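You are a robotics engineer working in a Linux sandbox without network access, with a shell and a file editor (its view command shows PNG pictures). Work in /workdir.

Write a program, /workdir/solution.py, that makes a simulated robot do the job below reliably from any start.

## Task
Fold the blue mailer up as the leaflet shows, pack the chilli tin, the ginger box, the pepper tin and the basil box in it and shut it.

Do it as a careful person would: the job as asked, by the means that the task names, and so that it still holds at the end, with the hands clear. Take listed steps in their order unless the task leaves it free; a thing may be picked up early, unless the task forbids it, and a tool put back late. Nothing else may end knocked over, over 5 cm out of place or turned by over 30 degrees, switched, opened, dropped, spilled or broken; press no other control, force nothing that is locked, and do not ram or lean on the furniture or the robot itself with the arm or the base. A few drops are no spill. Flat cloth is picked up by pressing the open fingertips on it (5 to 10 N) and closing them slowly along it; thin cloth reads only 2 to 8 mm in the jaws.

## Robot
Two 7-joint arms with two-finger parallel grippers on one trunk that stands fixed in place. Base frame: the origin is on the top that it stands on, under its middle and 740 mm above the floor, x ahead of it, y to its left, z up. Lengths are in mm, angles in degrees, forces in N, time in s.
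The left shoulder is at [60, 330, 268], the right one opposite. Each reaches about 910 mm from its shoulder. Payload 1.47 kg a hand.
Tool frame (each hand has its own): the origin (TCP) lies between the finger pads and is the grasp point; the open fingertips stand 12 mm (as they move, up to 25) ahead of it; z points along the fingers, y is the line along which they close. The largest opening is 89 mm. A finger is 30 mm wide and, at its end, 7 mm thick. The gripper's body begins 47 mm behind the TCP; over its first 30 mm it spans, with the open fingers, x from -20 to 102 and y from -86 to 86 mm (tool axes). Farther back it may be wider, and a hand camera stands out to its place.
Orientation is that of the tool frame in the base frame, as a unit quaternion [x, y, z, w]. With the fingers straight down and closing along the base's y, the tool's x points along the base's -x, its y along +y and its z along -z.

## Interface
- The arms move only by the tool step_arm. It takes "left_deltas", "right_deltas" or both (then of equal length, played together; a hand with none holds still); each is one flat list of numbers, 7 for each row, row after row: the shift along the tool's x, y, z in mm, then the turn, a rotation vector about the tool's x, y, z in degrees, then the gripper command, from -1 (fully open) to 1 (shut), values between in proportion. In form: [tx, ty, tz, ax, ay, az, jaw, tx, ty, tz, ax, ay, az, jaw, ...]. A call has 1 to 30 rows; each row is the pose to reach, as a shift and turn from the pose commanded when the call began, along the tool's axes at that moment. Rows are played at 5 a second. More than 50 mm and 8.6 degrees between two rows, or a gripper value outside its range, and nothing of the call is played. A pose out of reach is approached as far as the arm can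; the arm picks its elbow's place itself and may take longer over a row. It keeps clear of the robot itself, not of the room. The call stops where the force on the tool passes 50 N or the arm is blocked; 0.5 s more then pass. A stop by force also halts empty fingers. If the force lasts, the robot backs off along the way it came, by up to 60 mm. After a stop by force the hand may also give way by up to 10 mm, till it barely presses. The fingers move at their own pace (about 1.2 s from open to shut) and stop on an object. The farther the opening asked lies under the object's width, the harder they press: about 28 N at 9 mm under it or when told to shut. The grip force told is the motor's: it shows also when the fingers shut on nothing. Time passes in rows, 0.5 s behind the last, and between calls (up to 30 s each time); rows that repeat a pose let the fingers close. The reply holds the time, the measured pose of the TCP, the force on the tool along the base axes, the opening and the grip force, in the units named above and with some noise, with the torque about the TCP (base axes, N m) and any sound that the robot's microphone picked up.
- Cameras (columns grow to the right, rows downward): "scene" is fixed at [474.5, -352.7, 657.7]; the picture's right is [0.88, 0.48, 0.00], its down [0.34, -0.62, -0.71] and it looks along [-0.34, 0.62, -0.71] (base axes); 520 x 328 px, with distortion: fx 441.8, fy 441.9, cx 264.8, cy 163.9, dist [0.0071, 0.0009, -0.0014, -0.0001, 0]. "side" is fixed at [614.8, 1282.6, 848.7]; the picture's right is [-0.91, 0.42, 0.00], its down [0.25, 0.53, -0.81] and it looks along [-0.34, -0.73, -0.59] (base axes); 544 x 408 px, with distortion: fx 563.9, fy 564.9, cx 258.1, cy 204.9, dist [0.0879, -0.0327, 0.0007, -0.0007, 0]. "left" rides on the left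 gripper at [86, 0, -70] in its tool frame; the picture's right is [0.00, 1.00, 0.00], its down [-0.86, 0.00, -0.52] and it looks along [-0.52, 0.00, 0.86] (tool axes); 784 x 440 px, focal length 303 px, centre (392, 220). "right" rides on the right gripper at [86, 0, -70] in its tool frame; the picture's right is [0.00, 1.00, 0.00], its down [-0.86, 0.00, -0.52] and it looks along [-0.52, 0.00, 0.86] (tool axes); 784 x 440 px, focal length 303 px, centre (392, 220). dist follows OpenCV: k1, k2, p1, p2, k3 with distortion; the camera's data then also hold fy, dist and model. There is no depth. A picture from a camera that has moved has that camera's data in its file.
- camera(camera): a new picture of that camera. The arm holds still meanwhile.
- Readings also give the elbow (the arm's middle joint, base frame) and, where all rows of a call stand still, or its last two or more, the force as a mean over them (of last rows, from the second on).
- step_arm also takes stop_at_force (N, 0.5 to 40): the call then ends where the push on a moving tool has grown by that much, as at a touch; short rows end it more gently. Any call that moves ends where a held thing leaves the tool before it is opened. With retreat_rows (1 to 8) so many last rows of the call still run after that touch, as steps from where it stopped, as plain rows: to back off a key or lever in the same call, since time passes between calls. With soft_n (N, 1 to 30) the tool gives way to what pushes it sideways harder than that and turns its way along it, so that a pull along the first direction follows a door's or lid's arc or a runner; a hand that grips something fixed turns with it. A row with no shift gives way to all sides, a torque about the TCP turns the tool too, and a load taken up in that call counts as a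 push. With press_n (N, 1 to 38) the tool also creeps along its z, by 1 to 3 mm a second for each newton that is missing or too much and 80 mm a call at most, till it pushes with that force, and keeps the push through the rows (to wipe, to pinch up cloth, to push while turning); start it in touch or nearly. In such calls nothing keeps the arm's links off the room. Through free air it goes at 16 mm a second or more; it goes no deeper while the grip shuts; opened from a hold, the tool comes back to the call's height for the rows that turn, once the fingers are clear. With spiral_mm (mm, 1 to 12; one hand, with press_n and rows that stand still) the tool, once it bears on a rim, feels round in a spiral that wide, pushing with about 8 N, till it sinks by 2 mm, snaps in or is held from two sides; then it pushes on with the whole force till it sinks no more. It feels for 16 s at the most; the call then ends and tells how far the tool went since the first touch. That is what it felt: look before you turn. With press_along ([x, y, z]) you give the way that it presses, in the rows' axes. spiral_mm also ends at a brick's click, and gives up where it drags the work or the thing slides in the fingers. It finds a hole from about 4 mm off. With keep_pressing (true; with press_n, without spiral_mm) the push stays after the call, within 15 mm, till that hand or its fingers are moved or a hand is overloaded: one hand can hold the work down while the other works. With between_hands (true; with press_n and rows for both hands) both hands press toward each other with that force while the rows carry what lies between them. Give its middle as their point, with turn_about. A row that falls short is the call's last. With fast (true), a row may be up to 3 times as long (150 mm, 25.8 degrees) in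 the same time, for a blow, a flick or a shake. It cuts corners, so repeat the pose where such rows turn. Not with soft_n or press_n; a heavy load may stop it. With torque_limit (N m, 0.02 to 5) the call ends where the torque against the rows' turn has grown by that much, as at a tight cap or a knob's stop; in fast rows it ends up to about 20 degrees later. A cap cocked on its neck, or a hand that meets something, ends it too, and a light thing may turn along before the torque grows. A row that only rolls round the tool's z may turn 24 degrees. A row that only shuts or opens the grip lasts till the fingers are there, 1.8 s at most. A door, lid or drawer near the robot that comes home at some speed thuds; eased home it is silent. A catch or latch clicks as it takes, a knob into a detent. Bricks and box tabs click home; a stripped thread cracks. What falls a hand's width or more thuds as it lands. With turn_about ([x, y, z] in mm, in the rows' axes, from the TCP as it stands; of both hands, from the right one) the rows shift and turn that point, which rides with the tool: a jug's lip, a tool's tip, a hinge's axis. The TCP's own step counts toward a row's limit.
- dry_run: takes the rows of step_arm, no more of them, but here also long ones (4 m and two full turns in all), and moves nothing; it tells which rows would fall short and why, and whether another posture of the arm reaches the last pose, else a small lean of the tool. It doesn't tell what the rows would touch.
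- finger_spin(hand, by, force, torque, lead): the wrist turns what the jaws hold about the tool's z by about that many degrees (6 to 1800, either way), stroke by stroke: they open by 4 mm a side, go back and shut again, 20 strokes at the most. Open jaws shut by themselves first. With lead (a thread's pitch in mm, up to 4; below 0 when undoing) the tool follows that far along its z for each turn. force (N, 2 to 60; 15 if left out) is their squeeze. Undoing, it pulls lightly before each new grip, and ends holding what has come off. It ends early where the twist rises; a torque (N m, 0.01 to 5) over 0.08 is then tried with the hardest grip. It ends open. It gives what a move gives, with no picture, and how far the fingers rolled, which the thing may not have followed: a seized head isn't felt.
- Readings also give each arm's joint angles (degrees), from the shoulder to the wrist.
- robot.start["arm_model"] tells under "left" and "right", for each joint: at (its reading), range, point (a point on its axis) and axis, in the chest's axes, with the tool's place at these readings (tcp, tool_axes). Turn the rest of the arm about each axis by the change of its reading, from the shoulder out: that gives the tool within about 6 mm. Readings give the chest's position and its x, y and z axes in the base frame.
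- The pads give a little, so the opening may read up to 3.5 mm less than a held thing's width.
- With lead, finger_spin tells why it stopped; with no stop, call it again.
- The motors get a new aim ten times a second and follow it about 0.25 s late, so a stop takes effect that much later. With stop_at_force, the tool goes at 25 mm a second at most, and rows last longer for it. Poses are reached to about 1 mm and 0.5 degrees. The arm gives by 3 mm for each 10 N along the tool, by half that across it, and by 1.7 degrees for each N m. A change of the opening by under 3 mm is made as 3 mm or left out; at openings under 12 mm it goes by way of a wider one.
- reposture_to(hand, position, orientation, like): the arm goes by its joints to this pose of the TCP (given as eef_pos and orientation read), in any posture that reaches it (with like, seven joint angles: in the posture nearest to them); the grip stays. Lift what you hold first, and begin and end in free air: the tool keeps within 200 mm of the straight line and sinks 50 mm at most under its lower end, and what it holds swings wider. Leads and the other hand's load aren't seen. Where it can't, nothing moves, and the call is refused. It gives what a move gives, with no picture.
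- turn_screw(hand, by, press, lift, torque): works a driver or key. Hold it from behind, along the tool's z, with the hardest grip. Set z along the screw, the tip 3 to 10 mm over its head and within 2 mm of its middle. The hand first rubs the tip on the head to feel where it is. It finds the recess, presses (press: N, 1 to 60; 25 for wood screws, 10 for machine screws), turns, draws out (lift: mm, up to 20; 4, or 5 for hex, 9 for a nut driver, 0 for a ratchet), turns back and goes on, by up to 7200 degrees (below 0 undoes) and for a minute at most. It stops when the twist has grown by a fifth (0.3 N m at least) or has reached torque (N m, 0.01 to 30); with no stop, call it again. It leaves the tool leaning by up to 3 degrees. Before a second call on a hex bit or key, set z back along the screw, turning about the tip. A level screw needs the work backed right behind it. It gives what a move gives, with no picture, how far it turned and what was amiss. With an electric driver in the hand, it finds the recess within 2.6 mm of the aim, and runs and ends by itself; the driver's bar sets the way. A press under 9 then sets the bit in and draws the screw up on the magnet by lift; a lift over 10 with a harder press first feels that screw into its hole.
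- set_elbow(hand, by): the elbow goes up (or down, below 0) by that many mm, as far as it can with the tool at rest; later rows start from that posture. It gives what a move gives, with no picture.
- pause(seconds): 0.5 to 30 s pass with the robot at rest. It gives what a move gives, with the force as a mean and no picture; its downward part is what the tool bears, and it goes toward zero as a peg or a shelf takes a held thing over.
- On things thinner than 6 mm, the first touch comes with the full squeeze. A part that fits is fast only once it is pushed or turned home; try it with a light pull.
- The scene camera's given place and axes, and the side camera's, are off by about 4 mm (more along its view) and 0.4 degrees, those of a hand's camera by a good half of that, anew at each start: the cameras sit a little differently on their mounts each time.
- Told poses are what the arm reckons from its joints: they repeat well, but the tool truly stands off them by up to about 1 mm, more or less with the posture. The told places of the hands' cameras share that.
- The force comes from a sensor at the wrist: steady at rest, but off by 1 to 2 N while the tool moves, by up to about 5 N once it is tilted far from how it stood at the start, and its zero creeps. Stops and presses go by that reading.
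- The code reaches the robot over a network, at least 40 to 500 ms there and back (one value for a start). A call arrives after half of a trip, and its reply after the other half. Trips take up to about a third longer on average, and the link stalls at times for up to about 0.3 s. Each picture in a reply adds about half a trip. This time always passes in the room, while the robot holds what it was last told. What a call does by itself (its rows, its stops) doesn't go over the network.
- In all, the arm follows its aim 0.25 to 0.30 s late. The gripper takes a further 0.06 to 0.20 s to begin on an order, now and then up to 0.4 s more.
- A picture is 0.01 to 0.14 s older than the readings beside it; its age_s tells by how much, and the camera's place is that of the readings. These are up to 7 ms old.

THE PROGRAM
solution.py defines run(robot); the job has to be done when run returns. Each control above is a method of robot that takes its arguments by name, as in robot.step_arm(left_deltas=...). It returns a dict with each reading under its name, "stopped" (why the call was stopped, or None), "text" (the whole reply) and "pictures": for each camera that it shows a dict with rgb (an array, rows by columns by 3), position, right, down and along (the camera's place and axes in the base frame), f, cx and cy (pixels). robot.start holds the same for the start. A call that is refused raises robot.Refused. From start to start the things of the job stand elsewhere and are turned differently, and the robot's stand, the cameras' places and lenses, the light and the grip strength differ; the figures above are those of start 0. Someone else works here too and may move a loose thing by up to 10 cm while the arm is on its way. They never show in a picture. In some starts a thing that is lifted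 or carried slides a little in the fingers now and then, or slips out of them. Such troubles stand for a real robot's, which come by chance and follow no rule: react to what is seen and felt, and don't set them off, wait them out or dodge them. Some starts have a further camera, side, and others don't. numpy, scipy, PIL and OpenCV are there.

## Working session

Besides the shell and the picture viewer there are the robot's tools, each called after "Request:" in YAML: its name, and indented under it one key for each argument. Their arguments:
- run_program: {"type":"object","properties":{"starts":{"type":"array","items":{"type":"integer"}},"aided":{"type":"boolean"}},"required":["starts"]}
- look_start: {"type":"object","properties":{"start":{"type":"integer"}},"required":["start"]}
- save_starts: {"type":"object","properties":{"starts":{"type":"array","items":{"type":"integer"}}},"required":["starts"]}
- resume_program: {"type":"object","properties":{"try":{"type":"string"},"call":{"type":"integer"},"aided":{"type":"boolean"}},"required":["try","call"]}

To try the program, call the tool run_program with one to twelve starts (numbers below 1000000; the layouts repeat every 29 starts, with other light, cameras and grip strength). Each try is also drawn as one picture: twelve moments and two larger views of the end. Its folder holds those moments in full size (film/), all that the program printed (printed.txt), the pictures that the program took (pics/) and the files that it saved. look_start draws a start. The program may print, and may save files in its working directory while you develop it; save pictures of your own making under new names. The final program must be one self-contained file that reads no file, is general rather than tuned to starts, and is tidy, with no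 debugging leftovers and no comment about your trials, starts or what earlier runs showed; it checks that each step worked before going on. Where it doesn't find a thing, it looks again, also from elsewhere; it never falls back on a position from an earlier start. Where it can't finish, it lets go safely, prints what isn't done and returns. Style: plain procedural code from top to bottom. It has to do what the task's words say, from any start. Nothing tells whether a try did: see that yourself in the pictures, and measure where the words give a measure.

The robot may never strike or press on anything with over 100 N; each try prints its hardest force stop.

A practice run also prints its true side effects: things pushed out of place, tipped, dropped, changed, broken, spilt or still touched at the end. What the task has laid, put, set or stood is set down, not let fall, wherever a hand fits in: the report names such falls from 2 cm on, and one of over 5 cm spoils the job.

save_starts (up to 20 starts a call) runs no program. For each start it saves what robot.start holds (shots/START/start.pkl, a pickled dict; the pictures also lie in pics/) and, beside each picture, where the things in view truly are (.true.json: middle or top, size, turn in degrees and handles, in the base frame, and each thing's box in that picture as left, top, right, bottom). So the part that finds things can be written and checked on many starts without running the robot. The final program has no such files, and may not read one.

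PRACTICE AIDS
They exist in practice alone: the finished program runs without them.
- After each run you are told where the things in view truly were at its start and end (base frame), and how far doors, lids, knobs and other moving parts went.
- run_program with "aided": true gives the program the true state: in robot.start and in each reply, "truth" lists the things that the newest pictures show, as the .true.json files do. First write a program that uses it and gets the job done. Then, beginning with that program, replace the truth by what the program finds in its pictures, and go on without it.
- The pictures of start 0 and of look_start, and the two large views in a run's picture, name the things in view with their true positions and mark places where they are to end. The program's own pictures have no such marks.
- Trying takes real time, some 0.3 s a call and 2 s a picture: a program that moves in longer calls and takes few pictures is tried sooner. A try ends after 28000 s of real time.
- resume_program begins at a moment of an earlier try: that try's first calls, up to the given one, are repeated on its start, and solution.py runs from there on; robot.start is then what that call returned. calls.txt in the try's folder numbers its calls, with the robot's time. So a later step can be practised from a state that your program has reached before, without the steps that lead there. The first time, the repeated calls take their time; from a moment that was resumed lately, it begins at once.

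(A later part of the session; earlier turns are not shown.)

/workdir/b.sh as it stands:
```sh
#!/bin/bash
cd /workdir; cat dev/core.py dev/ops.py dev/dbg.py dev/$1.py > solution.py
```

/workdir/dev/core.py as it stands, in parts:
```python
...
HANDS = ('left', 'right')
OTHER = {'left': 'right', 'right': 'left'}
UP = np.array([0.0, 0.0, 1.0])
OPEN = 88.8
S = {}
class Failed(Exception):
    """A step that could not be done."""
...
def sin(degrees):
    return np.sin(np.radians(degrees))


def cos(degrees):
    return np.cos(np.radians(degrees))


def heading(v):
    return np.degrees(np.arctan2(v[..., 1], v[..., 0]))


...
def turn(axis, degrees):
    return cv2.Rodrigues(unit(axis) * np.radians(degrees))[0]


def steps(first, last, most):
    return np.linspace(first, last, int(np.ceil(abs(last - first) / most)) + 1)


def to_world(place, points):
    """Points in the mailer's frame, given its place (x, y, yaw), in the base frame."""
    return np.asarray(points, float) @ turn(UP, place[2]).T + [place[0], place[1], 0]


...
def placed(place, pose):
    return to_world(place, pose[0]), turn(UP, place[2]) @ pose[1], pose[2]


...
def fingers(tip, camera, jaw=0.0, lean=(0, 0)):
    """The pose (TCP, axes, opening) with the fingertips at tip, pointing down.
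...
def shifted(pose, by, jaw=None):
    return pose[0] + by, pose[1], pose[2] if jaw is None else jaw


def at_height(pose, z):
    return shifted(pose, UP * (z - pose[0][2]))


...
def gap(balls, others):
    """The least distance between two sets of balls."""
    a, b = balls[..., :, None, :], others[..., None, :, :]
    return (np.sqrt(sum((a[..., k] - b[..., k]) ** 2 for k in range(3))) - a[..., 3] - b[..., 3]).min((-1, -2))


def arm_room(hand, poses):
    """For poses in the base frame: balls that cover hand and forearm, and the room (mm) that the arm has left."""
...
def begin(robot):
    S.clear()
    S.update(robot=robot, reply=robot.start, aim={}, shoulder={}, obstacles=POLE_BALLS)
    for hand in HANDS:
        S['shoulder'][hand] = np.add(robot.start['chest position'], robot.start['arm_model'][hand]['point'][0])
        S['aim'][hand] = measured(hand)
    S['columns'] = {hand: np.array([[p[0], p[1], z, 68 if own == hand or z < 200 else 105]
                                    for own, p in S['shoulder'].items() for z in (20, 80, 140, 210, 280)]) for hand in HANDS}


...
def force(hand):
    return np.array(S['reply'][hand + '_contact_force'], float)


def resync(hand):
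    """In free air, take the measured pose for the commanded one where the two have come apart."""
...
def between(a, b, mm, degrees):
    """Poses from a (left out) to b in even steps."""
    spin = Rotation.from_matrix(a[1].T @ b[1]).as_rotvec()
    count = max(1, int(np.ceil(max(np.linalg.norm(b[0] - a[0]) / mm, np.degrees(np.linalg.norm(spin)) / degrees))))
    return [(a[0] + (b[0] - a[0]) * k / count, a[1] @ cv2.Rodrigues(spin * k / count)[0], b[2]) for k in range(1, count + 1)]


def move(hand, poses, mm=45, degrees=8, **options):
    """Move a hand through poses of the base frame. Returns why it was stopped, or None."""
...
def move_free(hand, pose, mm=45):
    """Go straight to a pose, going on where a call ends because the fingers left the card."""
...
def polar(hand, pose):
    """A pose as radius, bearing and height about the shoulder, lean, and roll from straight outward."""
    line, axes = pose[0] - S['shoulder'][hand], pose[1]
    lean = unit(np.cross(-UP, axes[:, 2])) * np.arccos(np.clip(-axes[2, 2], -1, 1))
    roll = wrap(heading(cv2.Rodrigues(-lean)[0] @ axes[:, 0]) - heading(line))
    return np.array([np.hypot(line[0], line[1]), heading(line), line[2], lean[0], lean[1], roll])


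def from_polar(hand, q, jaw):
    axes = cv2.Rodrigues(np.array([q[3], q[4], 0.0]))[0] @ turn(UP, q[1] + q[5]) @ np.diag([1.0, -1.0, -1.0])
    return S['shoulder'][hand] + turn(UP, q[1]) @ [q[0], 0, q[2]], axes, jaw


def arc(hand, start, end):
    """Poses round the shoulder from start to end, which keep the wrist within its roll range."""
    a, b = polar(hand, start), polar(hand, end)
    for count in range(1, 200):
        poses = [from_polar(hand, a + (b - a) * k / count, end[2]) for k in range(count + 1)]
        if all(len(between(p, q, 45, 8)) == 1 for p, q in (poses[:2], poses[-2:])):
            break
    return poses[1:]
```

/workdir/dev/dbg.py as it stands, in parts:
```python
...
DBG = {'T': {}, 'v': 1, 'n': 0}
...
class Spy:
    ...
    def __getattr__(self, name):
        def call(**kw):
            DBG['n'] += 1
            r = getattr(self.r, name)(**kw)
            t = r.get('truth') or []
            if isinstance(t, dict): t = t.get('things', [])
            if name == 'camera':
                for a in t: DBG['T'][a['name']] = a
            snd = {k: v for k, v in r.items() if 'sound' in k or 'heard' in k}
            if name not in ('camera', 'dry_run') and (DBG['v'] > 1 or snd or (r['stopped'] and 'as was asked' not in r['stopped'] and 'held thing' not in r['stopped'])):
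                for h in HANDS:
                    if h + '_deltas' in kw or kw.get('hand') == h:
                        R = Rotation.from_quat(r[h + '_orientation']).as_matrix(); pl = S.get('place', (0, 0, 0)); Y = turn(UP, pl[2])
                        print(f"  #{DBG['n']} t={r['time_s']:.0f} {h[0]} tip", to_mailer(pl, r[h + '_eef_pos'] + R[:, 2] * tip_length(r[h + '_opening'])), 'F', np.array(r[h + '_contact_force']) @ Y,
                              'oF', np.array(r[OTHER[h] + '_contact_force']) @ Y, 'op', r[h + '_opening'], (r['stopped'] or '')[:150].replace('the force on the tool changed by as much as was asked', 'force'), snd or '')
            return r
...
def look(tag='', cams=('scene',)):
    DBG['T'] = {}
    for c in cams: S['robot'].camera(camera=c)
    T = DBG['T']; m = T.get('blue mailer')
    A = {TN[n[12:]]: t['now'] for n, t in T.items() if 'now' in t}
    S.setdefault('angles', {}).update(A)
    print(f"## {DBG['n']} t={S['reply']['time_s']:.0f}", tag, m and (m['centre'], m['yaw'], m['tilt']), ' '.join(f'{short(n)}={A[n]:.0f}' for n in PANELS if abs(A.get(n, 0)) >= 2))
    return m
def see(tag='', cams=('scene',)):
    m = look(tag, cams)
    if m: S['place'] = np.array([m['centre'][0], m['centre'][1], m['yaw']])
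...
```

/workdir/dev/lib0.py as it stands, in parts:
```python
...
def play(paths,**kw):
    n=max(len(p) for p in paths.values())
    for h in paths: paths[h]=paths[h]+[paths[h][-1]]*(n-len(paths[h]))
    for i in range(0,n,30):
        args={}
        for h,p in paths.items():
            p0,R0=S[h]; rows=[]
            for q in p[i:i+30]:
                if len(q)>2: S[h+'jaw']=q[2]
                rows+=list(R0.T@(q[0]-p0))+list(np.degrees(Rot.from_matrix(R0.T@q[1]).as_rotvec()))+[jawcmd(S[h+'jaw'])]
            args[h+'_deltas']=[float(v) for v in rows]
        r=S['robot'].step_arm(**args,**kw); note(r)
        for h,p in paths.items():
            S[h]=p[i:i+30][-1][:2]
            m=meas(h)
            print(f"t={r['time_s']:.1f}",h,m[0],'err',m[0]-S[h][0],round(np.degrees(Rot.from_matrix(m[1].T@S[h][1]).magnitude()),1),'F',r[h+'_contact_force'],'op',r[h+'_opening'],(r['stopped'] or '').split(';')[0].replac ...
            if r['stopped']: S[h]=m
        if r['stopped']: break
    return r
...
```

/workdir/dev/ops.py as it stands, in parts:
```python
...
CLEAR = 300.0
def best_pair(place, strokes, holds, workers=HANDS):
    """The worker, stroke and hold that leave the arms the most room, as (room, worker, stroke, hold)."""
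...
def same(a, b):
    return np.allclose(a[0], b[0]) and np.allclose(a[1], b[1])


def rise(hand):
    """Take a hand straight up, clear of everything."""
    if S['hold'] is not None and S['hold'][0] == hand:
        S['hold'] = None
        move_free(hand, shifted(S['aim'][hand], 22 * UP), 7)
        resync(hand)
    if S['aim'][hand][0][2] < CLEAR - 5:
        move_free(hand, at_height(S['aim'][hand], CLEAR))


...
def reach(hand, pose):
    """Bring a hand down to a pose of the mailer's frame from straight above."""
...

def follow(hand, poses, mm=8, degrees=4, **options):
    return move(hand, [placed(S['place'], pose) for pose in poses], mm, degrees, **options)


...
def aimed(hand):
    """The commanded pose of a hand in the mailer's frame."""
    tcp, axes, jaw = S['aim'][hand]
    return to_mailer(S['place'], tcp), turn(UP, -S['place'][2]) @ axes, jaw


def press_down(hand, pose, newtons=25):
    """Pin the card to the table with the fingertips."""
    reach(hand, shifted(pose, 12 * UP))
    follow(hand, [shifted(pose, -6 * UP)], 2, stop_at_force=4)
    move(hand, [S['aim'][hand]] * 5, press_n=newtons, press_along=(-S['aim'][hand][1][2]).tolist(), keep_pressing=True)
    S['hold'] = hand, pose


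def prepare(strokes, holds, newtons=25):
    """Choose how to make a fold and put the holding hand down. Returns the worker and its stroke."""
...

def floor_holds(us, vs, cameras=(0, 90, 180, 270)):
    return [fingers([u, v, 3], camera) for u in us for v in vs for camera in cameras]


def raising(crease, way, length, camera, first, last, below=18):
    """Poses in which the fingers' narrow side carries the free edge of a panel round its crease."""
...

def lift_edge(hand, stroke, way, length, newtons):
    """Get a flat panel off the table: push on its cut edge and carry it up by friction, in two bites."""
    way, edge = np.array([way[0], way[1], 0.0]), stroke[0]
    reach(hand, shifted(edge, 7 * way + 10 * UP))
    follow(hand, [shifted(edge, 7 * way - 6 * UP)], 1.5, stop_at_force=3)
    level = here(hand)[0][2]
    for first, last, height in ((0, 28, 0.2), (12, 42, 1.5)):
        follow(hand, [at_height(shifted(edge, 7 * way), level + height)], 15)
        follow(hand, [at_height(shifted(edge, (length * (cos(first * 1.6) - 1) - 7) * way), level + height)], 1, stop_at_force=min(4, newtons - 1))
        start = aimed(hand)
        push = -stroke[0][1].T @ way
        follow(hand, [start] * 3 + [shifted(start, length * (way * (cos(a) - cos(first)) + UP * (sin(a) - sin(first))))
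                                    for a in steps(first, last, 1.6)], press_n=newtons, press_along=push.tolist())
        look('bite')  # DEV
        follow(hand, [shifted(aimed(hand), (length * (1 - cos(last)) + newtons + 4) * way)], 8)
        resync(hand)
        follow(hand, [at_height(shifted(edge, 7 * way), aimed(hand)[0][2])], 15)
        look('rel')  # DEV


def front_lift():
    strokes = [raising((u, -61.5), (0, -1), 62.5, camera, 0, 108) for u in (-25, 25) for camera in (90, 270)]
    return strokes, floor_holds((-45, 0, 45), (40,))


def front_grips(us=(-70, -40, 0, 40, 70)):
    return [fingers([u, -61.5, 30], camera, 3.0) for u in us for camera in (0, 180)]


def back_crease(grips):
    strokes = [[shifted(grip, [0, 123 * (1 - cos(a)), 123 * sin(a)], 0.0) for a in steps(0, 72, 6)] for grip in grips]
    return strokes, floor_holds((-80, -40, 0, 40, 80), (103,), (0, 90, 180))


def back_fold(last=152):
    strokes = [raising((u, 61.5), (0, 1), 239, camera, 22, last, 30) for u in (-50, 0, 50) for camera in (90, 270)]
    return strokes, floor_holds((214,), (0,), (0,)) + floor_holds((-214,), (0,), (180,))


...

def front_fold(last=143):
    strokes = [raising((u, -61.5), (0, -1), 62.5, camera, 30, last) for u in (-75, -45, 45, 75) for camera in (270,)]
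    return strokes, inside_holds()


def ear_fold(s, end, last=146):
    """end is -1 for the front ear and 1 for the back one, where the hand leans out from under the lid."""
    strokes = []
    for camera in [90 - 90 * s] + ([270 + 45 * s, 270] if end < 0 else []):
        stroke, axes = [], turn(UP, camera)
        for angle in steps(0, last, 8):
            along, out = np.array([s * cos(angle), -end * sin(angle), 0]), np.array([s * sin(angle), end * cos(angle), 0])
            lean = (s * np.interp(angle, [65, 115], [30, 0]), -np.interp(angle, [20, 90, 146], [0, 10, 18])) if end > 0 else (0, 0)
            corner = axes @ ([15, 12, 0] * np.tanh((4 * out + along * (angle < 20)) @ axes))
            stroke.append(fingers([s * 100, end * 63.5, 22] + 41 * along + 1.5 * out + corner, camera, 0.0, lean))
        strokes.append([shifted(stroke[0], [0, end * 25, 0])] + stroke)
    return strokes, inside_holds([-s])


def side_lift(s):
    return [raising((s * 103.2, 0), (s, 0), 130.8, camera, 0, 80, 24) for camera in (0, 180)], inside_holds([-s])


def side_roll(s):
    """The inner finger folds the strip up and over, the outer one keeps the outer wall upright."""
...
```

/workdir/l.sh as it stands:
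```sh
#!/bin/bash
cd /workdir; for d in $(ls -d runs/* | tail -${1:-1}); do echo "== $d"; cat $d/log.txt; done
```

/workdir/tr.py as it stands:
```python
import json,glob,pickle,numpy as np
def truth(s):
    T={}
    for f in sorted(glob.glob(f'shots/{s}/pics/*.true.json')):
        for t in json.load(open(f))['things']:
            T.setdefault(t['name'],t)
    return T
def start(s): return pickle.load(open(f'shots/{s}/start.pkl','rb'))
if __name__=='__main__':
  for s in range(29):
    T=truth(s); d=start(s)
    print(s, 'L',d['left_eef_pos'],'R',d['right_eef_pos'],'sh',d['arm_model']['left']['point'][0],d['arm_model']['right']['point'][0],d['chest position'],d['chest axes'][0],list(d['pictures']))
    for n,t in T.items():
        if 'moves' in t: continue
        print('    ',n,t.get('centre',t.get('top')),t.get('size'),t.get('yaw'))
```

```bash
cd /workdir && ls runs/016_start2/pics | grep png | tr '\n' ' '; python - <<'E'
s=open('dev/ops.py').read()
s=s.replace("strokes.append([shifted(stroke[0], [0, end * 25, 0])] + stroke)","strokes.append([shifted(stroke[0], [s * 35 * (end > 0), end * 32, 0]), shifted(stroke[0], [0, end * 25, 0])] + stroke)")
open('dev/ops.py','w').write(s)
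s=open('dev/dbg.py').read()
s=s.replace("(r['stopped'] or '')[:150]","(r['stopped'] or '').split(';')[0]")
s+='''
def pause(t):
    S['reply'] = S['robot'].pause(seconds=t)
def lf(h): return force(h) @ turn(UP, S['place'][2])
'''
open('dev/dbg.py','w').write(s)
E
cat > dev/m2.py <<'E'
def main():
    see('start'); S['hold']='left',fingers([60,-3,3],270); h='right'
    S['hold']='right',fingers([60,-3,3],270); h='left'
    for last,t in ((120,0.5),(120,15),(143,0.5),(143,6),(158,0.5),(158,6)):
        st=raising((-75,-61.5),(0,-1),62.5,270,55,last)
        follow(h,st,15); pause(0.5); f=lf(h)
        if t>1: pause(t)
        print(last,t,f,lf(h)); look('pushed'); follow(h,st[::-3],25); pause(1); see('front')
    for s in (1,):
      for end in (1,-1):
        h,st=prepare(*ear_fold(s,end,156)); reach(h,st[0]); follow(h,st); pause(3); look('pushed'); follow(h,st[::-2],25,8); rise(h); see('ear')
      h,st=prepare(*side_lift(s))
      lift_edge(h,st,(s,0),130.8,5)
      follow(h,st[2:],12); look('pushed'); follow(h,[shifted(st[4],[s*10,0,20])],25); see('side')
      h,st=prepare(*side_roll(s)); reach(h,st[0])
      DBG['v']=2
      for a,b in ((0,11),(11,16),(16,21),(21,23),(23,25),(25,27)):
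        follow(h,st[a:b],12); look('roll')
      follow(h,[fingers([s*100,-8,28],270,0.0)]*8); look('squeezed')
      follow(h,[fingers([s*100,-8,28],270,40.0)]*4); rise(h); see('done',('scene',h))
E
./b.sh m2
```

```text
000_left.png 000_right.png 000_scene.png 000_side.png 001_scene.png 018_scene.png 021_scene.png 026_scene.png 029_scene.png 031_scene.png 033_scene.png 045_scene.png 049_scene.png 057_scene.png 062_scene.png 064_scene.png 067_scene.png 079_scene.png 082_scene.png 098_scene.png 100_scene.png 115_scene.png 118_scene.png 125_scene.png 128_scene.png 137_scene.png 140_scene.png 144_scene.png 147_scene.png 149_scene.png 151_scene.png 159_scene.png 161_scene.png 163_scene.png 165_scene.png 167_scene.png 169_scene.png 171_scene.png 174_scene.png 175_right.png 
```

Request:
resume_program:
  try: "016_start2"
  call: 82
  aided: true

```text
start 2: the program ran to its end; ended at 454 s after 124 calls; force stops 1, the hardest at 50 N; side effects: parcel is still touched; picture: runs/017_start2/film.png
truly, at the start (base frame, mm): blue mailer middle [296.0, 37.0, 2.0], turned 117.0 degrees; chilli tin middle [126.0, 580.0, 15.0], turned -92.0 degrees; blue mailer inside top [292.0, 35.0, 3.0], turned 117.0 degrees; ginger box middle [206.0, 577.0, 15.0], turned -92.0 degrees; pepper tin middle [286.0, 575.0, 15.0], turned -92.0 degrees; basil box middle [366.0, 572.0, 15.0], turned -92.0 degrees; blue checked towel middle [-26.0, 793.0, 16.0], its own corners [[108.0, 782.0, 1.0], [63.0, 856.0, 5.0], [-166.0, 781.0, 3.0], [-64.0, 656.0, 1.0]], 30% lying open; blue mailer left front ear middle [435.0, -35.0, 2.0], turned to -0.0 degrees (shut 90.0, open 0.0); blue mailer front wall middle [378.0, 79.0, 2.0], turned to 0.0 degrees (shut 90.0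, open 0.0); blue mailer left outer wall middle [357.0, -84.0, 2.0], turned to 0.0 degrees (shut 90.0, open 0.0); green napkin middle [253.0, 786.0, 18.0], its own corners [[283.0, 770.0, 1.0], [293.0, 891.0, 10.0], [157.0, 781.0, 51.0], [183.0, 709.0, 1.0]], 30% lying open; blue mailer left wall top middle [373.0, -115.0, 2.0], turned to 0.0 degrees (shut 90.0, open 0.0); blue mailer left inner wall middle [388.0, -145.0, 2.0], turned to 0.0 degrees (shut 90.0, open 0.0); blue mailer right front ear middle [320.0, 192.0, 2.0], turned to -0.0 degrees (shut 90.0, open 0.0); white parts tray middle [246.0, 576.0, 6.0], turned -92.0 degrees; blue mailer left back ear middle [272.0, -118.0, 2.0], turned to 0.0 degrees (shut 90.0, open 0.0)
truly, at the end (base frame, mm): blue mailer middle [396.0, -16.0, 2.0], turned -110.0 degrees; chilli tin middle [126.0, 580.0, 15.0], turned -92.0 degrees; blue mailer inside top [399.0, -17.0, 3.0], turned -110.0 degrees; ginger box middle [206.0, 577.0, 15.0], turned -92.0 degrees; pepper tin middle [286.0, 575.0, 15.0], turned -92.0 degrees; basil box middle [366.0, 572.0, 15.0], turned -92.0 degrees; blue mailer left outer wall middle [442.0, 111.0, 2.0], turned to 0.1 degrees (shut 90.0, open 0.0); blue mailer front wall middle [329.0, 9.0, 31.0], turned to 71.2 degrees (shut 90.0, open 0.0); blue mailer left front ear middle [372.0, 128.0, 30.0], turned to -0.8 degrees (shut 90.0, open 0.0); blue mailer back wall middle [473.0, -44.0, 26.0], turned to 50.1 degrees (shut 90.0, open 0.0); blue mailer left back ear middle [516.0, 76.0, 24.0], turned to -0.8 degrees (shut 90.0, open 0.0); blue mailer left wall top middle [454.0, 144.0, 2.0], turned to -0.3 degrees (shut 90.0, open 0.0); blue mailer left inner wall middle [466.0, 176.0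, 2.0], turned to 0.2 degrees (shut 90.0, open 0.0); blue mailer left lid wing middle [564.0, 45.0, 99.0], turned to 0.0 degrees (shut 90.0, open 0.0); blue mailer right front ear middle [318.0, -96.0, 39.0], turned to 86.0 degrees (shut 90.0, open 0.0); blue mailer lid middle [524.0, -63.0, 99.0], turned to 4.3 degrees (shut 90.0, open 0.0)
truly, parts that move: blue mailer left front ear turns from 90 (shut) to 0 (open) degrees: -0 at the start, -1.5 to -0 on the way, -0.8 at the end; blue mailer front wall turns from 90 (shut) to 0 (open) degrees: 0 at the start, 0 to 135 on the way, 71.2 at the end; blue mailer left outer wall turns from 90 (shut) to 0 (open) degrees: 0 at the start, 0 to 0.3 on the way, 0.1 at the end; blue mailer left wall top turns from 90 (shut) to 0 (open) degrees: 0 at the start, -0.5 to 0 on the way, -0.3 at the end; blue mailer left inner wall turns from 90 (shut) to 0 (open) degrees: 0 at the start, -0.4 to 0.5 on the way, 0.2 at the end; blue mailer right front ear turns from 90 (shut) to 0 (open) degrees: -0 at the start, -1.5 to 149.6 on the way, 86 at the end; blue mailer left back ear turns from 90 (shut) to 0 (open) degrees: 0 at the start, -2.9 to 0.1 on the way, -0.8 at the end; blue mailer back wall turns from 90 (shut) to 0 (open) degrees: -0 at the start, -0 to 96.5 on the way, 50.1 at the end
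```

```bash
cd /workdir && ./l.sh
```

```text
== runs/017_start2
## 1 t=184 start ([348.0, -1.0, 2.0], -92.0, 0) front=70 back=68 lid=6
120 0.5 [-1.1 -2.2  0.9] [-1.1 -2.2  0.9]
## 4 t=189 pushed ([348.0, -1.0, 2.0], -92.0, 0) front=119 back=68
## 7 t=192 front ([348.0, -1.0, 2.0], -92.0, 0) front=70 back=68
120 15 [-0.9 -1.9  0.8] [-1.9 -1.5  0.8]
## 11 t=212 pushed ([349.0, 0.0, 2.0], -92.0, 0) front=118 back=68
## 14 t=216 front ([349.0, 0.0, 2.0], -92.0, 0) front=70 back=68
143 0.5 [ -5.1 -10.9  14.2] [ -5.1 -10.9  14.2]
## 17 t=221 pushed ([350.0, 0.0, 2.0], -92.0, 0) front=134 back=68
## 20 t=225 front ([350.0, 0.0, 2.0], -92.0, 0) front=76 back=68
143 6 [-3.5 -9.9 14.1] [-3.5 -8.4 13.3]
## 24 t=237 pushed ([351.0, 0.0, 2.0], -93.0, 0) front=135 back=67
## 27 t=241 front ([351.0, 0.0, 2.0], -93.0, 0) front=80 back=67
  #28 t=246 l tip [-75.  -42.6  35.2] F [-0.7 -0.5  3. ] oF [ 0.7 -0.7  0.9] op 0.0 stopped in row 19 (right hand): the force on the tool passed its limit at 50 N (the readings are from after the stop) 
158 0.5 [-0.9 -0.6  3.3] [-0.9 -0.6  3.3]
## 30 t=247 pushed ([354.0, -1.0, 2.0], -94.0, 0) front=132 back=66
## 33 t=251 front ([359.0, -4.0, 2.0], -98.0, 0) front=80 back=65 lid=6
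158 6 [-0.8  0.5  0.1] [-0.6  0.3  0.2]
## 37 t=264 pushed ([390.0, -11.0, 2.0], -111.0, 0) front=86 back=63
## 40 t=268 front ([390.0, -11.0, 2.0], -111.0, 0) front=80 back=63 lid=6
   plan -1 right [199.9 109.   43.7] 0 hold [-60.  -3.  28.] -135
## 55 t=314 pushed ([392.0, -12.0, 2.0], -111.0, 0) front=80 back=48 rbe=129
## 58 t=321 ear ([394.0, -14.0, 2.0], -110.0, 0) front=80 back=48 lid=4
   plan 14 right [ 150.1 -112.    47. ] -90 hold [-60.  -3.  28.] -135
## 64 t=342 pushed ([394.0, -14.0, 2.0], -110.0, 0) front=74 back=48 rfe=150 rbe=27
## 67 t=348 ear ([394.0, -14.0, 2.0], -110.0, 0) front=71 back=48 lid=4 rfe=86
   plan 18 right [249.   0.  25.] 0 hold [-60.  -3.  28.] 180
## 81 t=381 bite ([394.0, -14.0, 2.0], -110.0, 0) front=71 back=49 rbe=27
## 84 t=384 rel ([394.0, -14.0, 2.0], -110.0, 0) front=71 back=49
## 88 t=394 bite ([395.0, -15.0, 2.0], -110.0, 0) front=71 back=49 rbe=27
## 91 t=397 rel ([395.0, -15.0, 2.0], -110.0, 0) front=71 back=49
## 93 t=404 pushed ([395.0, -15.0, 2.0], -110.0, 0) front=71 back=49 rfe=86 rbe=27
## 95 t=406 side ([395.0, -15.0, 2.0], -110.0, 0) front=71 back=49
   plan 5 right [257.1  -8.   67.1] -90 hold [-60.  -3.  28.] -135
  #107 t=438 r tip [142.1  -8.7 110. ] F [ 0.7 -0.1  0.1] oF [-2.3 -7.3 23.9] op 50.7  
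## 108 t=438 roll ([395.0, -15.0, 2.0], -110.0, 0) front=71 back=50 rfe=86 rbe=27
  #109 t=440 r tip [103.5  -8.7  98.5] F [0.6 0.  0.1] oF [-1.8 -7.  23.7] op 50.7  
## 110 t=440 roll ([395.0, -16.0, 2.0], -110.0, 0) front=71 back=50 rfe=86 rbe=27
  #111 t=442 r tip [85.1 -8.9 68.2] F [ 0.4 -0.1  0.1] oF [-2.1 -7.1 23.8] op 50.7  
## 112 t=442 roll ([395.0, -16.0, 2.0], -110.0, 0) front=71 back=50 rfe=86 rbe=27
  #113 t=444 r tip [80.9 -9.  49.6] F [ 0.4 -0.2 -0.2] oF [-1.6 -6.9 23.7] op 45.9  
## 114 t=444 roll ([395.0, -16.0, 2.0], -110.0, 0) front=71 back=50 rfe=88 rbe=27
  #115 t=445 r tip [86.2 -9.3 34.9] F [ 0.7 -0.3 -0.2] oF [-2.  -6.9 23.6] op 35.9  
## 116 t=445 roll ([396.0, -16.0, 2.0], -110.0, 0) front=71 back=50 rfe=88 rbe=27
  #117 t=447 r tip [93.9 -9.5 29.9] F [ 0.3  0.  -0.2] oF [-1.8 -6.8 23.5] op 20.0  
## 118 t=447 roll ([396.0, -16.0, 2.0], -110.0, 0) front=71 back=50 rfe=88 rbe=27
  #119 t=450 r tip [99.1 -9.1 29.3] F [3.4 0.5 0.8] oF [-1.8 -6.5 23.2] op 3.3  
## 120 t=450 squeezed ([396.0, -16.0, 2.0], -110.0, 0) front=71 back=50 rfe=92 rbe=27
  #121 t=452 r tip [97.7 -9.2 29.9] F [0.4 0.  0.1] oF [-3.  -7.  25.2] op 40.0  
  #122 t=454 r tip [ 99.9  -7.9 276.3] F [ 0.3 -0.2 -0.3] oF [-2.9 -6.7 25.2] op 40.0  
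## 124 t=454 done ([396.0, -16.0, 2.0], -110.0, 0) front=71 back=50 lid=4 rfe=86
end 124 453.8 [21.3, 19.0, 17.3, 131.5, -11.3, 30.7, 162.3] [50.1, -22.1, -10.9, 126.3, -3.8, 75.2, -119.0]
```

```bash
cd /workdir && cat > m.py <<'E'
import sys,cv2,glob,numpy as np
# usage: m.py run call...   (own call numbers of camera calls)
d=sorted(glob.glob('runs/'+sys.argv[1]+'*'))[-1]; ims=[]
calls=[l.split() for l in open(d+'/calls.txt')]
n_own=int(open(d+'/log.txt').read().split('\nend ')[-1].split()[0]); off=len(calls)-n_own
cam=[int(c[0])-off for c in calls if c[-1]=='camera']
fs=[f for f in sorted(glob.glob(d+'/pics/*.png')) if not f.split('/')[-1].startswith('000')]
mp=dict(zip(cam[::-1],fs[::-1])); print('offset',off,len(cam),len(fs))
for n in sys.argv[2:]:
    im=cv2.imread(mp[int(n)]); im=cv2.resize(im,(520,328) if im.shape[1]<600 else (584,328),interpolation=cv2.INTER_AREA)[:,-552:][:,:520].copy(); cv2.putText(im,n,(5,20),0,.6,(0,255,255),2); ims.append(im)
c=2 if len(ims)<5 else 3
if len(ims)==1: cv2.imwrite('/tmp/m.png',cv2.imread(mp[int(n)])); sys.exit()
while len(ims)%c: ims.append(ims[0]*0)
cv2.imwrite('/tmp/m.png',np.vstack([np.hstack(ims[i:i+c]) for i in range(0,len(ims),c)]))
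E
python m.py 017 55 81 88 93 95 124; head -3 runs/017_start2/calls.txt
```

```text
offset 82 49 33
1 0.1 s camera
2 1.3 s step_arm
3 2.2 s step_arm
```

View /tmp/m.png

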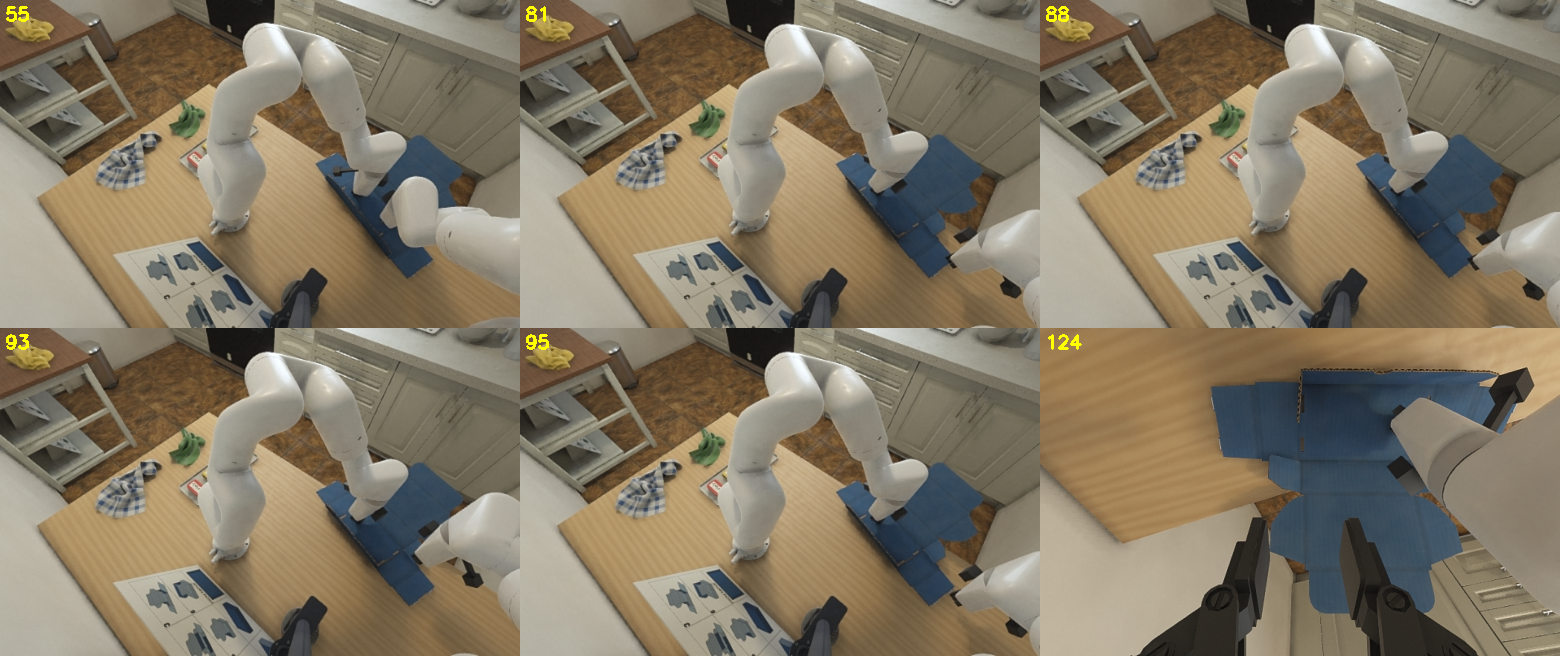

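```bash
cd /workdir && python - <<'E'
s=open('dev/ops.py').read()
a=s.index("def rise(hand)"); b=s.index("def follow(")
s=s[:a]+'''def let_up(hand):
    """End a hand's push on the card."""
    if S['hold'] is not None and S['hold'][0] == hand:
        S['hold'] = None
        move_free(hand, shifted(S['aim'][hand], 22 * UP), 12)


def path_room(hand, poses):
    balls = arm_room(hand, poses)[0]
    other = arm_room(OTHER[hand], [S['aim'][OTHER[hand]]])[0]
    return min(gap(balls, other).min(), gap(balls, S['obstacles']).min(), gap(balls[:, :-3], S['columns'][hand]).min())


def route(hand, pose):
    """A way up, round the shoulder and down to a pose, with the room that it leaves beyond what both its ends have."""
    start = S['aim'][hand]
    top = max(S['clear'], min(start[0][2], pose[0][2]))
    above, over = at_height(start, max(top, start[0][2])), at_height(pose, max(top, pose[0][2]))
    a, b = polar(hand, above), polar(hand, over)
    wanted, best = min(20, path_room(hand, [start]) - 3, max(0, path_room(hand, [pose]) - 3)), None
    for aside in (0, 15, -15, 30, -30, 50, -50, 75):
        away = np.array([0, aside if hand == 'left' else -aside, 0, 0, 0, 0])
        stops = [above] + [from_polar(hand, q + away, pose[2]) for q in (a, b) if aside] + [over]
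        poses = between(start, above, 90, 8) + [above] if above[0][2] > start[0][2] + 1 else []
        poses += [p for first, last in zip(stops, stops[1:]) for p in arc(hand, first, last)]
        poses += [over] + between(over, pose, 50, 8) if over[0][2] > pose[0][2] + 1 else []
        room = path_room(hand, poses) - wanted
        if best is None or room > best[0] + 1:
            best = room, poses
        if room >= 0:
            break
    return best


def travel(hand, pose):
    """Take a hand over everything to a pose of the base frame; the other hand makes way if it is free to."""
    let_up(hand)
    resync(hand)
    room, poses = route(hand, pose)
    if room < 0 and not S['busy'] and (S['hold'] is None or S['hold'][0] == hand):
        park(OTHER[hand])
        room, poses = route(hand, pose)
    stopped = move(hand, poses, 140, 25, fast=True)
    if stopped:
        raise Failed('the %s arm was stopped on its way: %s' % (hand, stopped))


def park(hand):
    """Take a hand up and out to its own side."""
    q, side = polar(hand, S['aim'][hand]), 1 if hand == 'left' else -1
    busy, S['busy'] = S['busy'], True
    travel(hand, from_polar(hand, [360, side * max(10, side * q[1]), CLEAR - S['shoulder'][hand][2], 0, 0, np.clip(q[5], -110, 110)],
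                            S['aim'][hand][2]))
    S['busy'] = busy


def rise(hand):
    travel(hand, at_height(S['aim'][hand], S['clear']))


def reach(hand, pose):
    """Bring a hand down to a pose of the mailer's frame from straight above."""
    travel(hand, placed(S['place'], pose))


'''+s[b:]
a=s.index("def press_down("); b=s.index("def floor_holds")
s=s[:a]+'''def press_down(hand, pose, newtons=22):
    """Pin the card to the table with the fingertips."""
    reach(hand, shifted(pose, 25 * UP))
    resync(hand)
    follow(hand, [shifted(pose, 3 * UP)], 8)
    move(hand, [S['aim'][hand]] * 5, press_n=newtons, press_along=(-S['aim'][hand][1][2]).tolist(), keep_pressing=True)
    S['hold'] = hand, pose


def prepare(strokes, holds, newtons=22, workers=HANDS):
    """Choose how to make a fold and put the holding hand down. Returns the worker and its stroke."""
    room, worker, stroke, hold = best_pair(S['place'], strokes, holds, workers)
    print('   plan', round(room), worker, stroke[0][0], round(heading(stroke[0][1][:, 0])), 'hold', hold[0], round(heading(hold[1][:, 0])))  # DEV
    if S['hold'] is None or S['hold'][0] == worker or not same(S['hold'][1], hold):
        let_up(worker)
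        press_down(OTHER[worker], hold, newtons)
    return worker, stroke


def dwell(seconds=4):
    """Let a crease set."""
    S['reply'] = S['robot'].pause(seconds=seconds)


'''+s[b:]
a=s.index("def lift_edge("); b=s.index("def front_lift")
s=s[:a]+'''def lift_edge(hand, stroke, way, length, bites):
    """Get a flat panel off the table: push on its cut edge and carry it up by friction, in two bites."""
    way, edge = np.array([way[0], way[1], 0.0]), stroke[0]
    push = (-edge[1].T @ way).tolist()
    reach(hand, shifted(edge, 6 * way + 25 * UP))
    resync(hand)
    follow(hand, between(aimed(hand), shifted(edge, 6 * way + 4 * UP), 5, 8) + between(shifted(edge, 6 * way + 4 * UP), shifted(edge, 6 * way - 6 * UP), 1.5, 8), stop_at_force=3)
    level = aimed(hand)[0][2]
    for first, last, newtons in bites:
        follow(hand, [at_height(shifted(edge, 3 * way), level + (1 if first else 0))], 15)
        start = aimed(hand)
        follow(hand, [start] * 6 + [shifted(start, length * (way * (cos(a) - cos(first)) + UP * (sin(a) - sin(first))))
                                    for a in steps(first, last, 2)], press_n=newtons, press_along=push)
        look('bite', (hand,))  # DEV
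        if not first:
            dwell(1.5)
        follow(hand, [shifted(aimed(hand), (length * (1 - cos(last)) + newtons + 4) * way)], 12)
        resync(hand)
        follow(hand, [at_height(shifted(edge, 4 * way), aimed(hand)[0][2])], 15)
        look('rel', (hand,))  # DEV


'''+s[b:]
s=s.replace("def back_fold(last=152)","def back_fold(last=147)").replace("def front_fold(last=143)","def front_fold(last=138)").replace("end, last=146","end, last=156")
open('dev/ops.py','w').write(s)
s=open('dev/core.py').read()
s=s.replace("len(between(p, q, 45, 8))","len(between(p, q, 80, 18))").replace("aim={}, shoulder={}","aim={}, hold=None, busy=False, clear=300.0, shoulder={}")
open('dev/core.py','w').write(s)
E
cat > dev/m1.py <<'E'
def main():
    see('start'); alt=abs(S['aim']['right'][0][0]-461)>1
    goal=np.array([320,0,270.]); S['clear']=130
    h,st=prepare(*front_lift(),32)
    DBG['v']=2
    lift_edge(h,st,(0,-1),62.5,[(0,28,16)])
    follow(h,[shifted(st[0],[0,-3,2])]+[shifted(p,[0,max(0,4-k*.4),0]) for k,p in enumerate(st[3:])]); dwell(2); look('pushed')
    DBG['v']=1
    follow(h,[shifted(st[6],[0,-10,30])],25)
    see('front')
    p0=S['place']; c=np.array([0,70,0.])
    places=[]
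    for t in np.linspace(0,1,30):
        yaw=p0[2]+(goal[2]-p0[2])*t; m=to_world(p0,c)+(to_world(goal,c)-to_world(p0,c))*t**0.5
        places.append(np.r_[(m-turn(UP,yaw)@c)[:2],yaw])
    room,h,g=max(((min(arm_room(h,[placed(p,g) for p in places])[1].min(),best_pair(goal,*back_crease([g]),[h])[0]),h,g) for h in HANDS for g in front_grips()),key=lambda a:a[0])
    print('carry',room,h,g[0])
    park(OTHER[h])
    reach(h,shifted(g,[0,-10,0],70.)); DBG['v']=2; follow(h,[shifted(g,0,j) for j in (55,40,25,10,0,0,0,0)]); look('gripped'); DBG['v']=1
    S['busy']=True
    move(h,[placed(p,shifted(g,1*UP,0.0)) for p in places],40,8); see('carried')
    room,_,st,hold=best_pair(S['place'],*back_crease([aimed(h)]),[h])
    press_down(OTHER[h],hold,20)
    follow(h,st,15); dwell(2); look('lifted')
    park(OTHER[h])
    follow(h,st[::-1],20); see('down'); S['clear']=200
    h,st=prepare(*back_fold(),workers=[h])
    follow(h,[shifted(aimed(h),[0,-15,0],OPEN)]*5); S['busy']=False; see('let go'); S['clear']=260
    reach(h,shifted(st[0],[0,25,0]))
    follow(h,st,25); dwell(); print(lf(h),lf(OTHER[h])); look('back pushed')
    S['clear']=300
    follow(h,st[::-2][:8],49); rise(h); see('back')
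    h,st=prepare(*front_fold()); reach(h,st[0]); follow(h,st); dwell(); print(lf(h),lf(OTHER[h]));look('pushed'); follow(h,st[::-3],25); see('front')
    for s in (1,):
      for end in (1,-1):
        h,st=prepare(*ear_fold(s,end)); reach(h,st[0]); look('at',(h,)); follow(h,st,12,8); dwell(3); look('pushed',(h,)); follow(h,st[:0:-2]+st[:1],30,8); rise(h); see('ear',(h,))
      h,st=prepare(*side_lift(s))
      DBG['v']=2
      lift_edge(h,st,(s,0),130.8,[(0,22,9),(8,42,6)] if alt else [(0,22,6),(8,42,5)])
      follow(h,st[2:],15); look('pushed',(h,)); follow(h,[shifted(st[4],[s*10,0,20])],35); see('side',(h,))
E
./b.sh m1; python -c "
import tr; print(tr.start(31)['right_eef_pos'])"
```

```text
[462.5, 28.4, 311.0]
```

Request:
run_program:
  starts: [2,31]
  aided: true

```text
start 2: the program ran to its end; ended at 196 s after 82 calls; force stops 1, the hardest at 50 N; side effects: parcel is still touched; picture: runs/018_start2/film.png
truly, at the start (base frame, mm): blue mailer middle [296.0, 37.0, 2.0], turned 117.0 degrees; chilli tin middle [126.0, 580.0, 15.0], turned -92.0 degrees; blue mailer inside top [292.0, 35.0, 3.0], turned 117.0 degrees; ginger box middle [206.0, 577.0, 15.0], turned -92.0 degrees; pepper tin middle [286.0, 575.0, 15.0], turned -92.0 degrees; basil box middle [366.0, 572.0, 15.0], turned -92.0 degrees; blue checked towel middle [-26.0, 793.0, 16.0], its own corners [[108.0, 782.0, 1.0], [63.0, 856.0, 5.0], [-166.0, 781.0, 3.0], [-64.0, 656.0, 1.0]], 30% lying open; blue mailer left front ear middle [435.0, -35.0, 2.0], turned to -0.0 degrees (shut 90.0, open 0.0); blue mailer front wall middle [378.0, 79.0, 2.0], turned to 0.0 degrees (shut 90.0, open 0.0); blue mailer left outer wall middle [357.0, -84.0, 2.0],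 turned to 0.0 degrees (shut 90.0, open 0.0); green napkin middle [253.0, 786.0, 18.0], its own corners [[283.0, 770.0, 1.0], [293.0, 891.0, 10.0], [157.0, 781.0, 51.0], [183.0, 709.0, 1.0]], 30% lying open; blue mailer left wall top middle [373.0, -115.0, 2.0], turned to 0.0 degrees (shut 90.0, open 0.0); blue mailer left inner wall middle [388.0, -145.0, 2.0], turned to 0.0 degrees (shut 90.0, open 0.0); blue mailer right front ear middle [320.0, 192.0, 2.0], turned to -0.0 degrees (shut 90.0, open 0.0); white parts tray middle [246.0, 576.0, 6.0], turned -92.0 degrees; blue mailer left back ear middle [272.0, -118.0, 2.0], turned to 0.0 degrees (shut 90.0, open 0.0)
truly, at the end (base frame, mm): blue mailer middle [362.0, -7.0, 2.0], turned -110.0 degrees; chilli tin middle [126.0, 580.0, 15.0], turned -92.0 degrees; blue mailer inside top [366.0, -8.0, 3.0], turned -110.0 degrees; ginger box middle [206.0, 577.0, 15.0], turned -92.0 degrees; pepper tin middle [286.0, 575.0, 15.0], turned -92.0 degrees; basil box middle [366.0, 572.0, 15.0], turned -92.0 degrees; blue mailer left outer wall middle [408.0, 120.0, 2.0], turned to 0.0 degrees (shut 90.0, open 0.0); blue mailer back wall middle [430.0, -32.0, 31.0], turned to 69.5 degrees (shut 90.0, open 0.0); blue mailer left back ear middle [474.0, 88.0, 30.0], turned to -0.9 degrees (shut 90.0, open 0.0); blue mailer front wall middle [277.0, 25.0, 12.0], turned to 20.4 degrees (shut 90.0, open 0.0); blue mailer left front ear middle [321.0, 144.0, 12.0], turned to 0.1 degrees (shut 90.0, open 0.0); blue mailer left wall top middle [420.0, 153.0, 2.0], turned to 0.0 degrees (shut 90.0, open 0.0); blue mailer left inner wall middle [432.0, 185.0, 2.0], turned to -0.0 degrees (shut 90.0, open 0.0); blue mailer left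 lid wing middle [500.0, 65.0, 118.0], turned to 0.1 degrees (shut 90.0, open 0.0); blue mailer lid middle [460.0, -43.0, 117.0], turned to 0.2 degrees (shut 90.0, open 0.0); blue mailer right back ear middle [370.0, -120.0, 39.0], turned to 81.7 degrees (shut 90.0, open 0.0)
truly, parts that move: blue mailer left front ear turns from 90 (shut) to 0 (open) degrees: -0 at the start, -0 to 0.1 on the way, 0.1 at the end; blue mailer front wall turns from 90 (shut) to 0 (open) degrees: 0 at the start, 0 to 106.4 on the way, 20.4 at the end; blue mailer left outer wall turns from 90 (shut) to 0 (open) degrees: 0 at the start, 0 to 0 on the way, 0 at the end; blue mailer left wall top turns from 90 (shut) to 0 (open) degrees: 0 at the start, 0 to 0 on the way, 0 at the end; blue mailer left inner wall turns from 90 (shut) to 0 (open) degrees: 0 at the start, 0 to 0 on the way, -0 at the end; blue mailer right front ear turns from 90 (shut) to 0 (open) degrees: -0 at the start, -0 to 138.9 on the way, 63.2 at the end; blue mailer left back ear turns from 90 (shut) to 0 (open) degrees: 0 at the start, -0.9 to 0.1 on the way, -0.9 at the end; blue mailer back wall turns from 90 (shut) to 0 (open) degrees: -0 at the start, -0 to 76.2 on the way, 69.5 at the end

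start 31: the program ran to its end; ended at 222 s after 100 calls; force stops 1, the hardest at 50 N; side effects: parcel is still touched; picture: runs/018_start31/film.png
truly, at the start (base frame, mm): blue mailer middle [296.0, 37.0, 2.0], turned 117.0 degrees; chilli tin middle [126.0, 580.0, 15.0], turned -92.0 degrees; blue mailer inside top [292.0, 35.0, 3.0], turned 117.0 degrees; ginger box middle [206.0, 577.0, 15.0], turned -92.0 degrees; pepper tin middle [286.0, 575.0, 15.0], turned -92.0 degrees; basil box middle [366.0, 572.0, 15.0], turned -92.0 degrees; blue checked towel middle [-26.0, 793.0, 16.0], its own corners [[108.0, 782.0, 1.0], [63.0, 856.0, 5.0], [-166.0, 781.0, 3.0], [-64.0, 656.0, 1.0]], 30% lying open; blue mailer left front ear middle [435.0, -35.0, 2.0], turned to -0.0 degrees (shut 90.0, open 0.0); blue mailer front wall middle [378.0, 79.0, 2.0], turned to 0.0 degrees (shut 90.0, open 0.0); green napkin middle [253.0, 786.0, 18.0], its own corners [[283.0, 770.0, 1.0], [293.0, 891.0, 10.0], [157.0, 781.0, 51.0], [183.0, 709.0, 1.0]], 30% lying open; blue mailer left outer wall middle [357.0, -84.0, 2.0], turned to 0.0 degrees (shut 90.0, open 0.0); blue mailer left wall top middle [373.0, -115.0, 2.0], turned to 0.0 degrees (shut 90.0, open 0.0); blue mailer left inner wall middle [388.0, -145.0, 2.0], turned to 0.0 degrees (shut 90.0, open 0.0); blue mailer right front ear middle [320.0, 192.0, 2.0], turned to -0.0 degrees (shut 90.0, open 0.0); white parts tray middle [246.0, 576.0, 6.0], turned -92.0 degrees; blue mailer left back ear middle [272.0, -118.0, 2.0], turned to 0.0 degrees (shut 90.0, open 0.0)
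truly, at the end (base frame, mm): blue mailer middle [370.0, -5.0, 2.0], turned -108.0 degrees; chilli tin middle [126.0, 580.0, 15.0], turned -92.0 degrees; blue mailer inside top [374.0, -6.0, 3.0], turned -108.0 degrees; ginger box middle [206.0, 577.0, 15.0], turned -92.0 degrees; pepper tin middle [286.0, 575.0, 15.0], turned -92.0 degrees; basil box middle [366.0, 572.0, 15.0], turned -92.0 degrees; blue mailer left outer wall middle [412.0, 123.0, 2.0], turned to 0.1 degrees (shut 90.0, open 0.0); blue mailer right inner wall middle [306.0, -199.0, 3.0], turned to 0.3 degrees (shut 90.0, open 0.0); blue mailer back wall middle [438.0, -28.0, 31.0], turned to 70.2 degrees (shut 90.0, open 0.0); blue mailer left back ear middle [478.0, 93.0, 30.0], turned to -0.9 degrees (shut 90.0, open 0.0); blue mailer right wall top middle [317.0, -166.0, 2.0], turned to 0.1 degrees (shut 90.0, open 0.0); blue mailer front wall middle [284.0, 23.0, 12.0], turned to 20.2 degrees (shut 90.0, open 0.0); blue mailer left front ear middle [324.0, 144.0, 12.0], turned to 0.1 degrees (shut 90.0, open 0.0); blue mailer left wall top middle [423.0, 156.0, 2.0], turned to 0.0 degrees (shut 90.0, open 0.0); blue mailer right outer wall middle [328.0, -133.0, 2.0], turned to 0.5 degrees (shut 90.0, open 0.0); blue mailer left inner wall middle [434.0, 189.0, 2.0], turned to 0.0 degrees (shut 90.0, open 0.0)
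truly, parts that move: blue mailer left front ear turns from 90 (shut) to 0 (open) degrees: -0 at the start, -0 to 0.1 on the way, 0.1 at the end; blue mailer front wall turns from 90 (shut) to 0 (open) degrees: 0 at the start, 0 to 104 on the way, 20.2 at the end; blue mailer left outer wall turns from 90 (shut) to 0 (open) degrees: 0 at the start, 0 to 0.1 on the way, 0.1 at the end; blue mailer left wall top turns from 90 (shut) to 0 (open) degrees: 0 at the start, 0 to 0 on the way, 0 at the end; blue mailer left inner wall turns from 90 (shut) to 0 (open) degrees: 0 at the start, 0 to 0 on the way, 0 at the end; blue mailer right front ear turns from 90 (shut) to 0 (open) degrees: -0 at the start, -0 to 139.2 on the way, 63.5 at the end; blue mailer left back ear turns from 90 (shut) to 0 (open) degrees: 0 at the start, -0.9 to 0.1 on the way, -0.9 at the end; blue mailer back wall turns from 90 (shut) to 0 (open) degrees: -0 at the start, -0 to 76.3 on the way, 70.2 at the end
```

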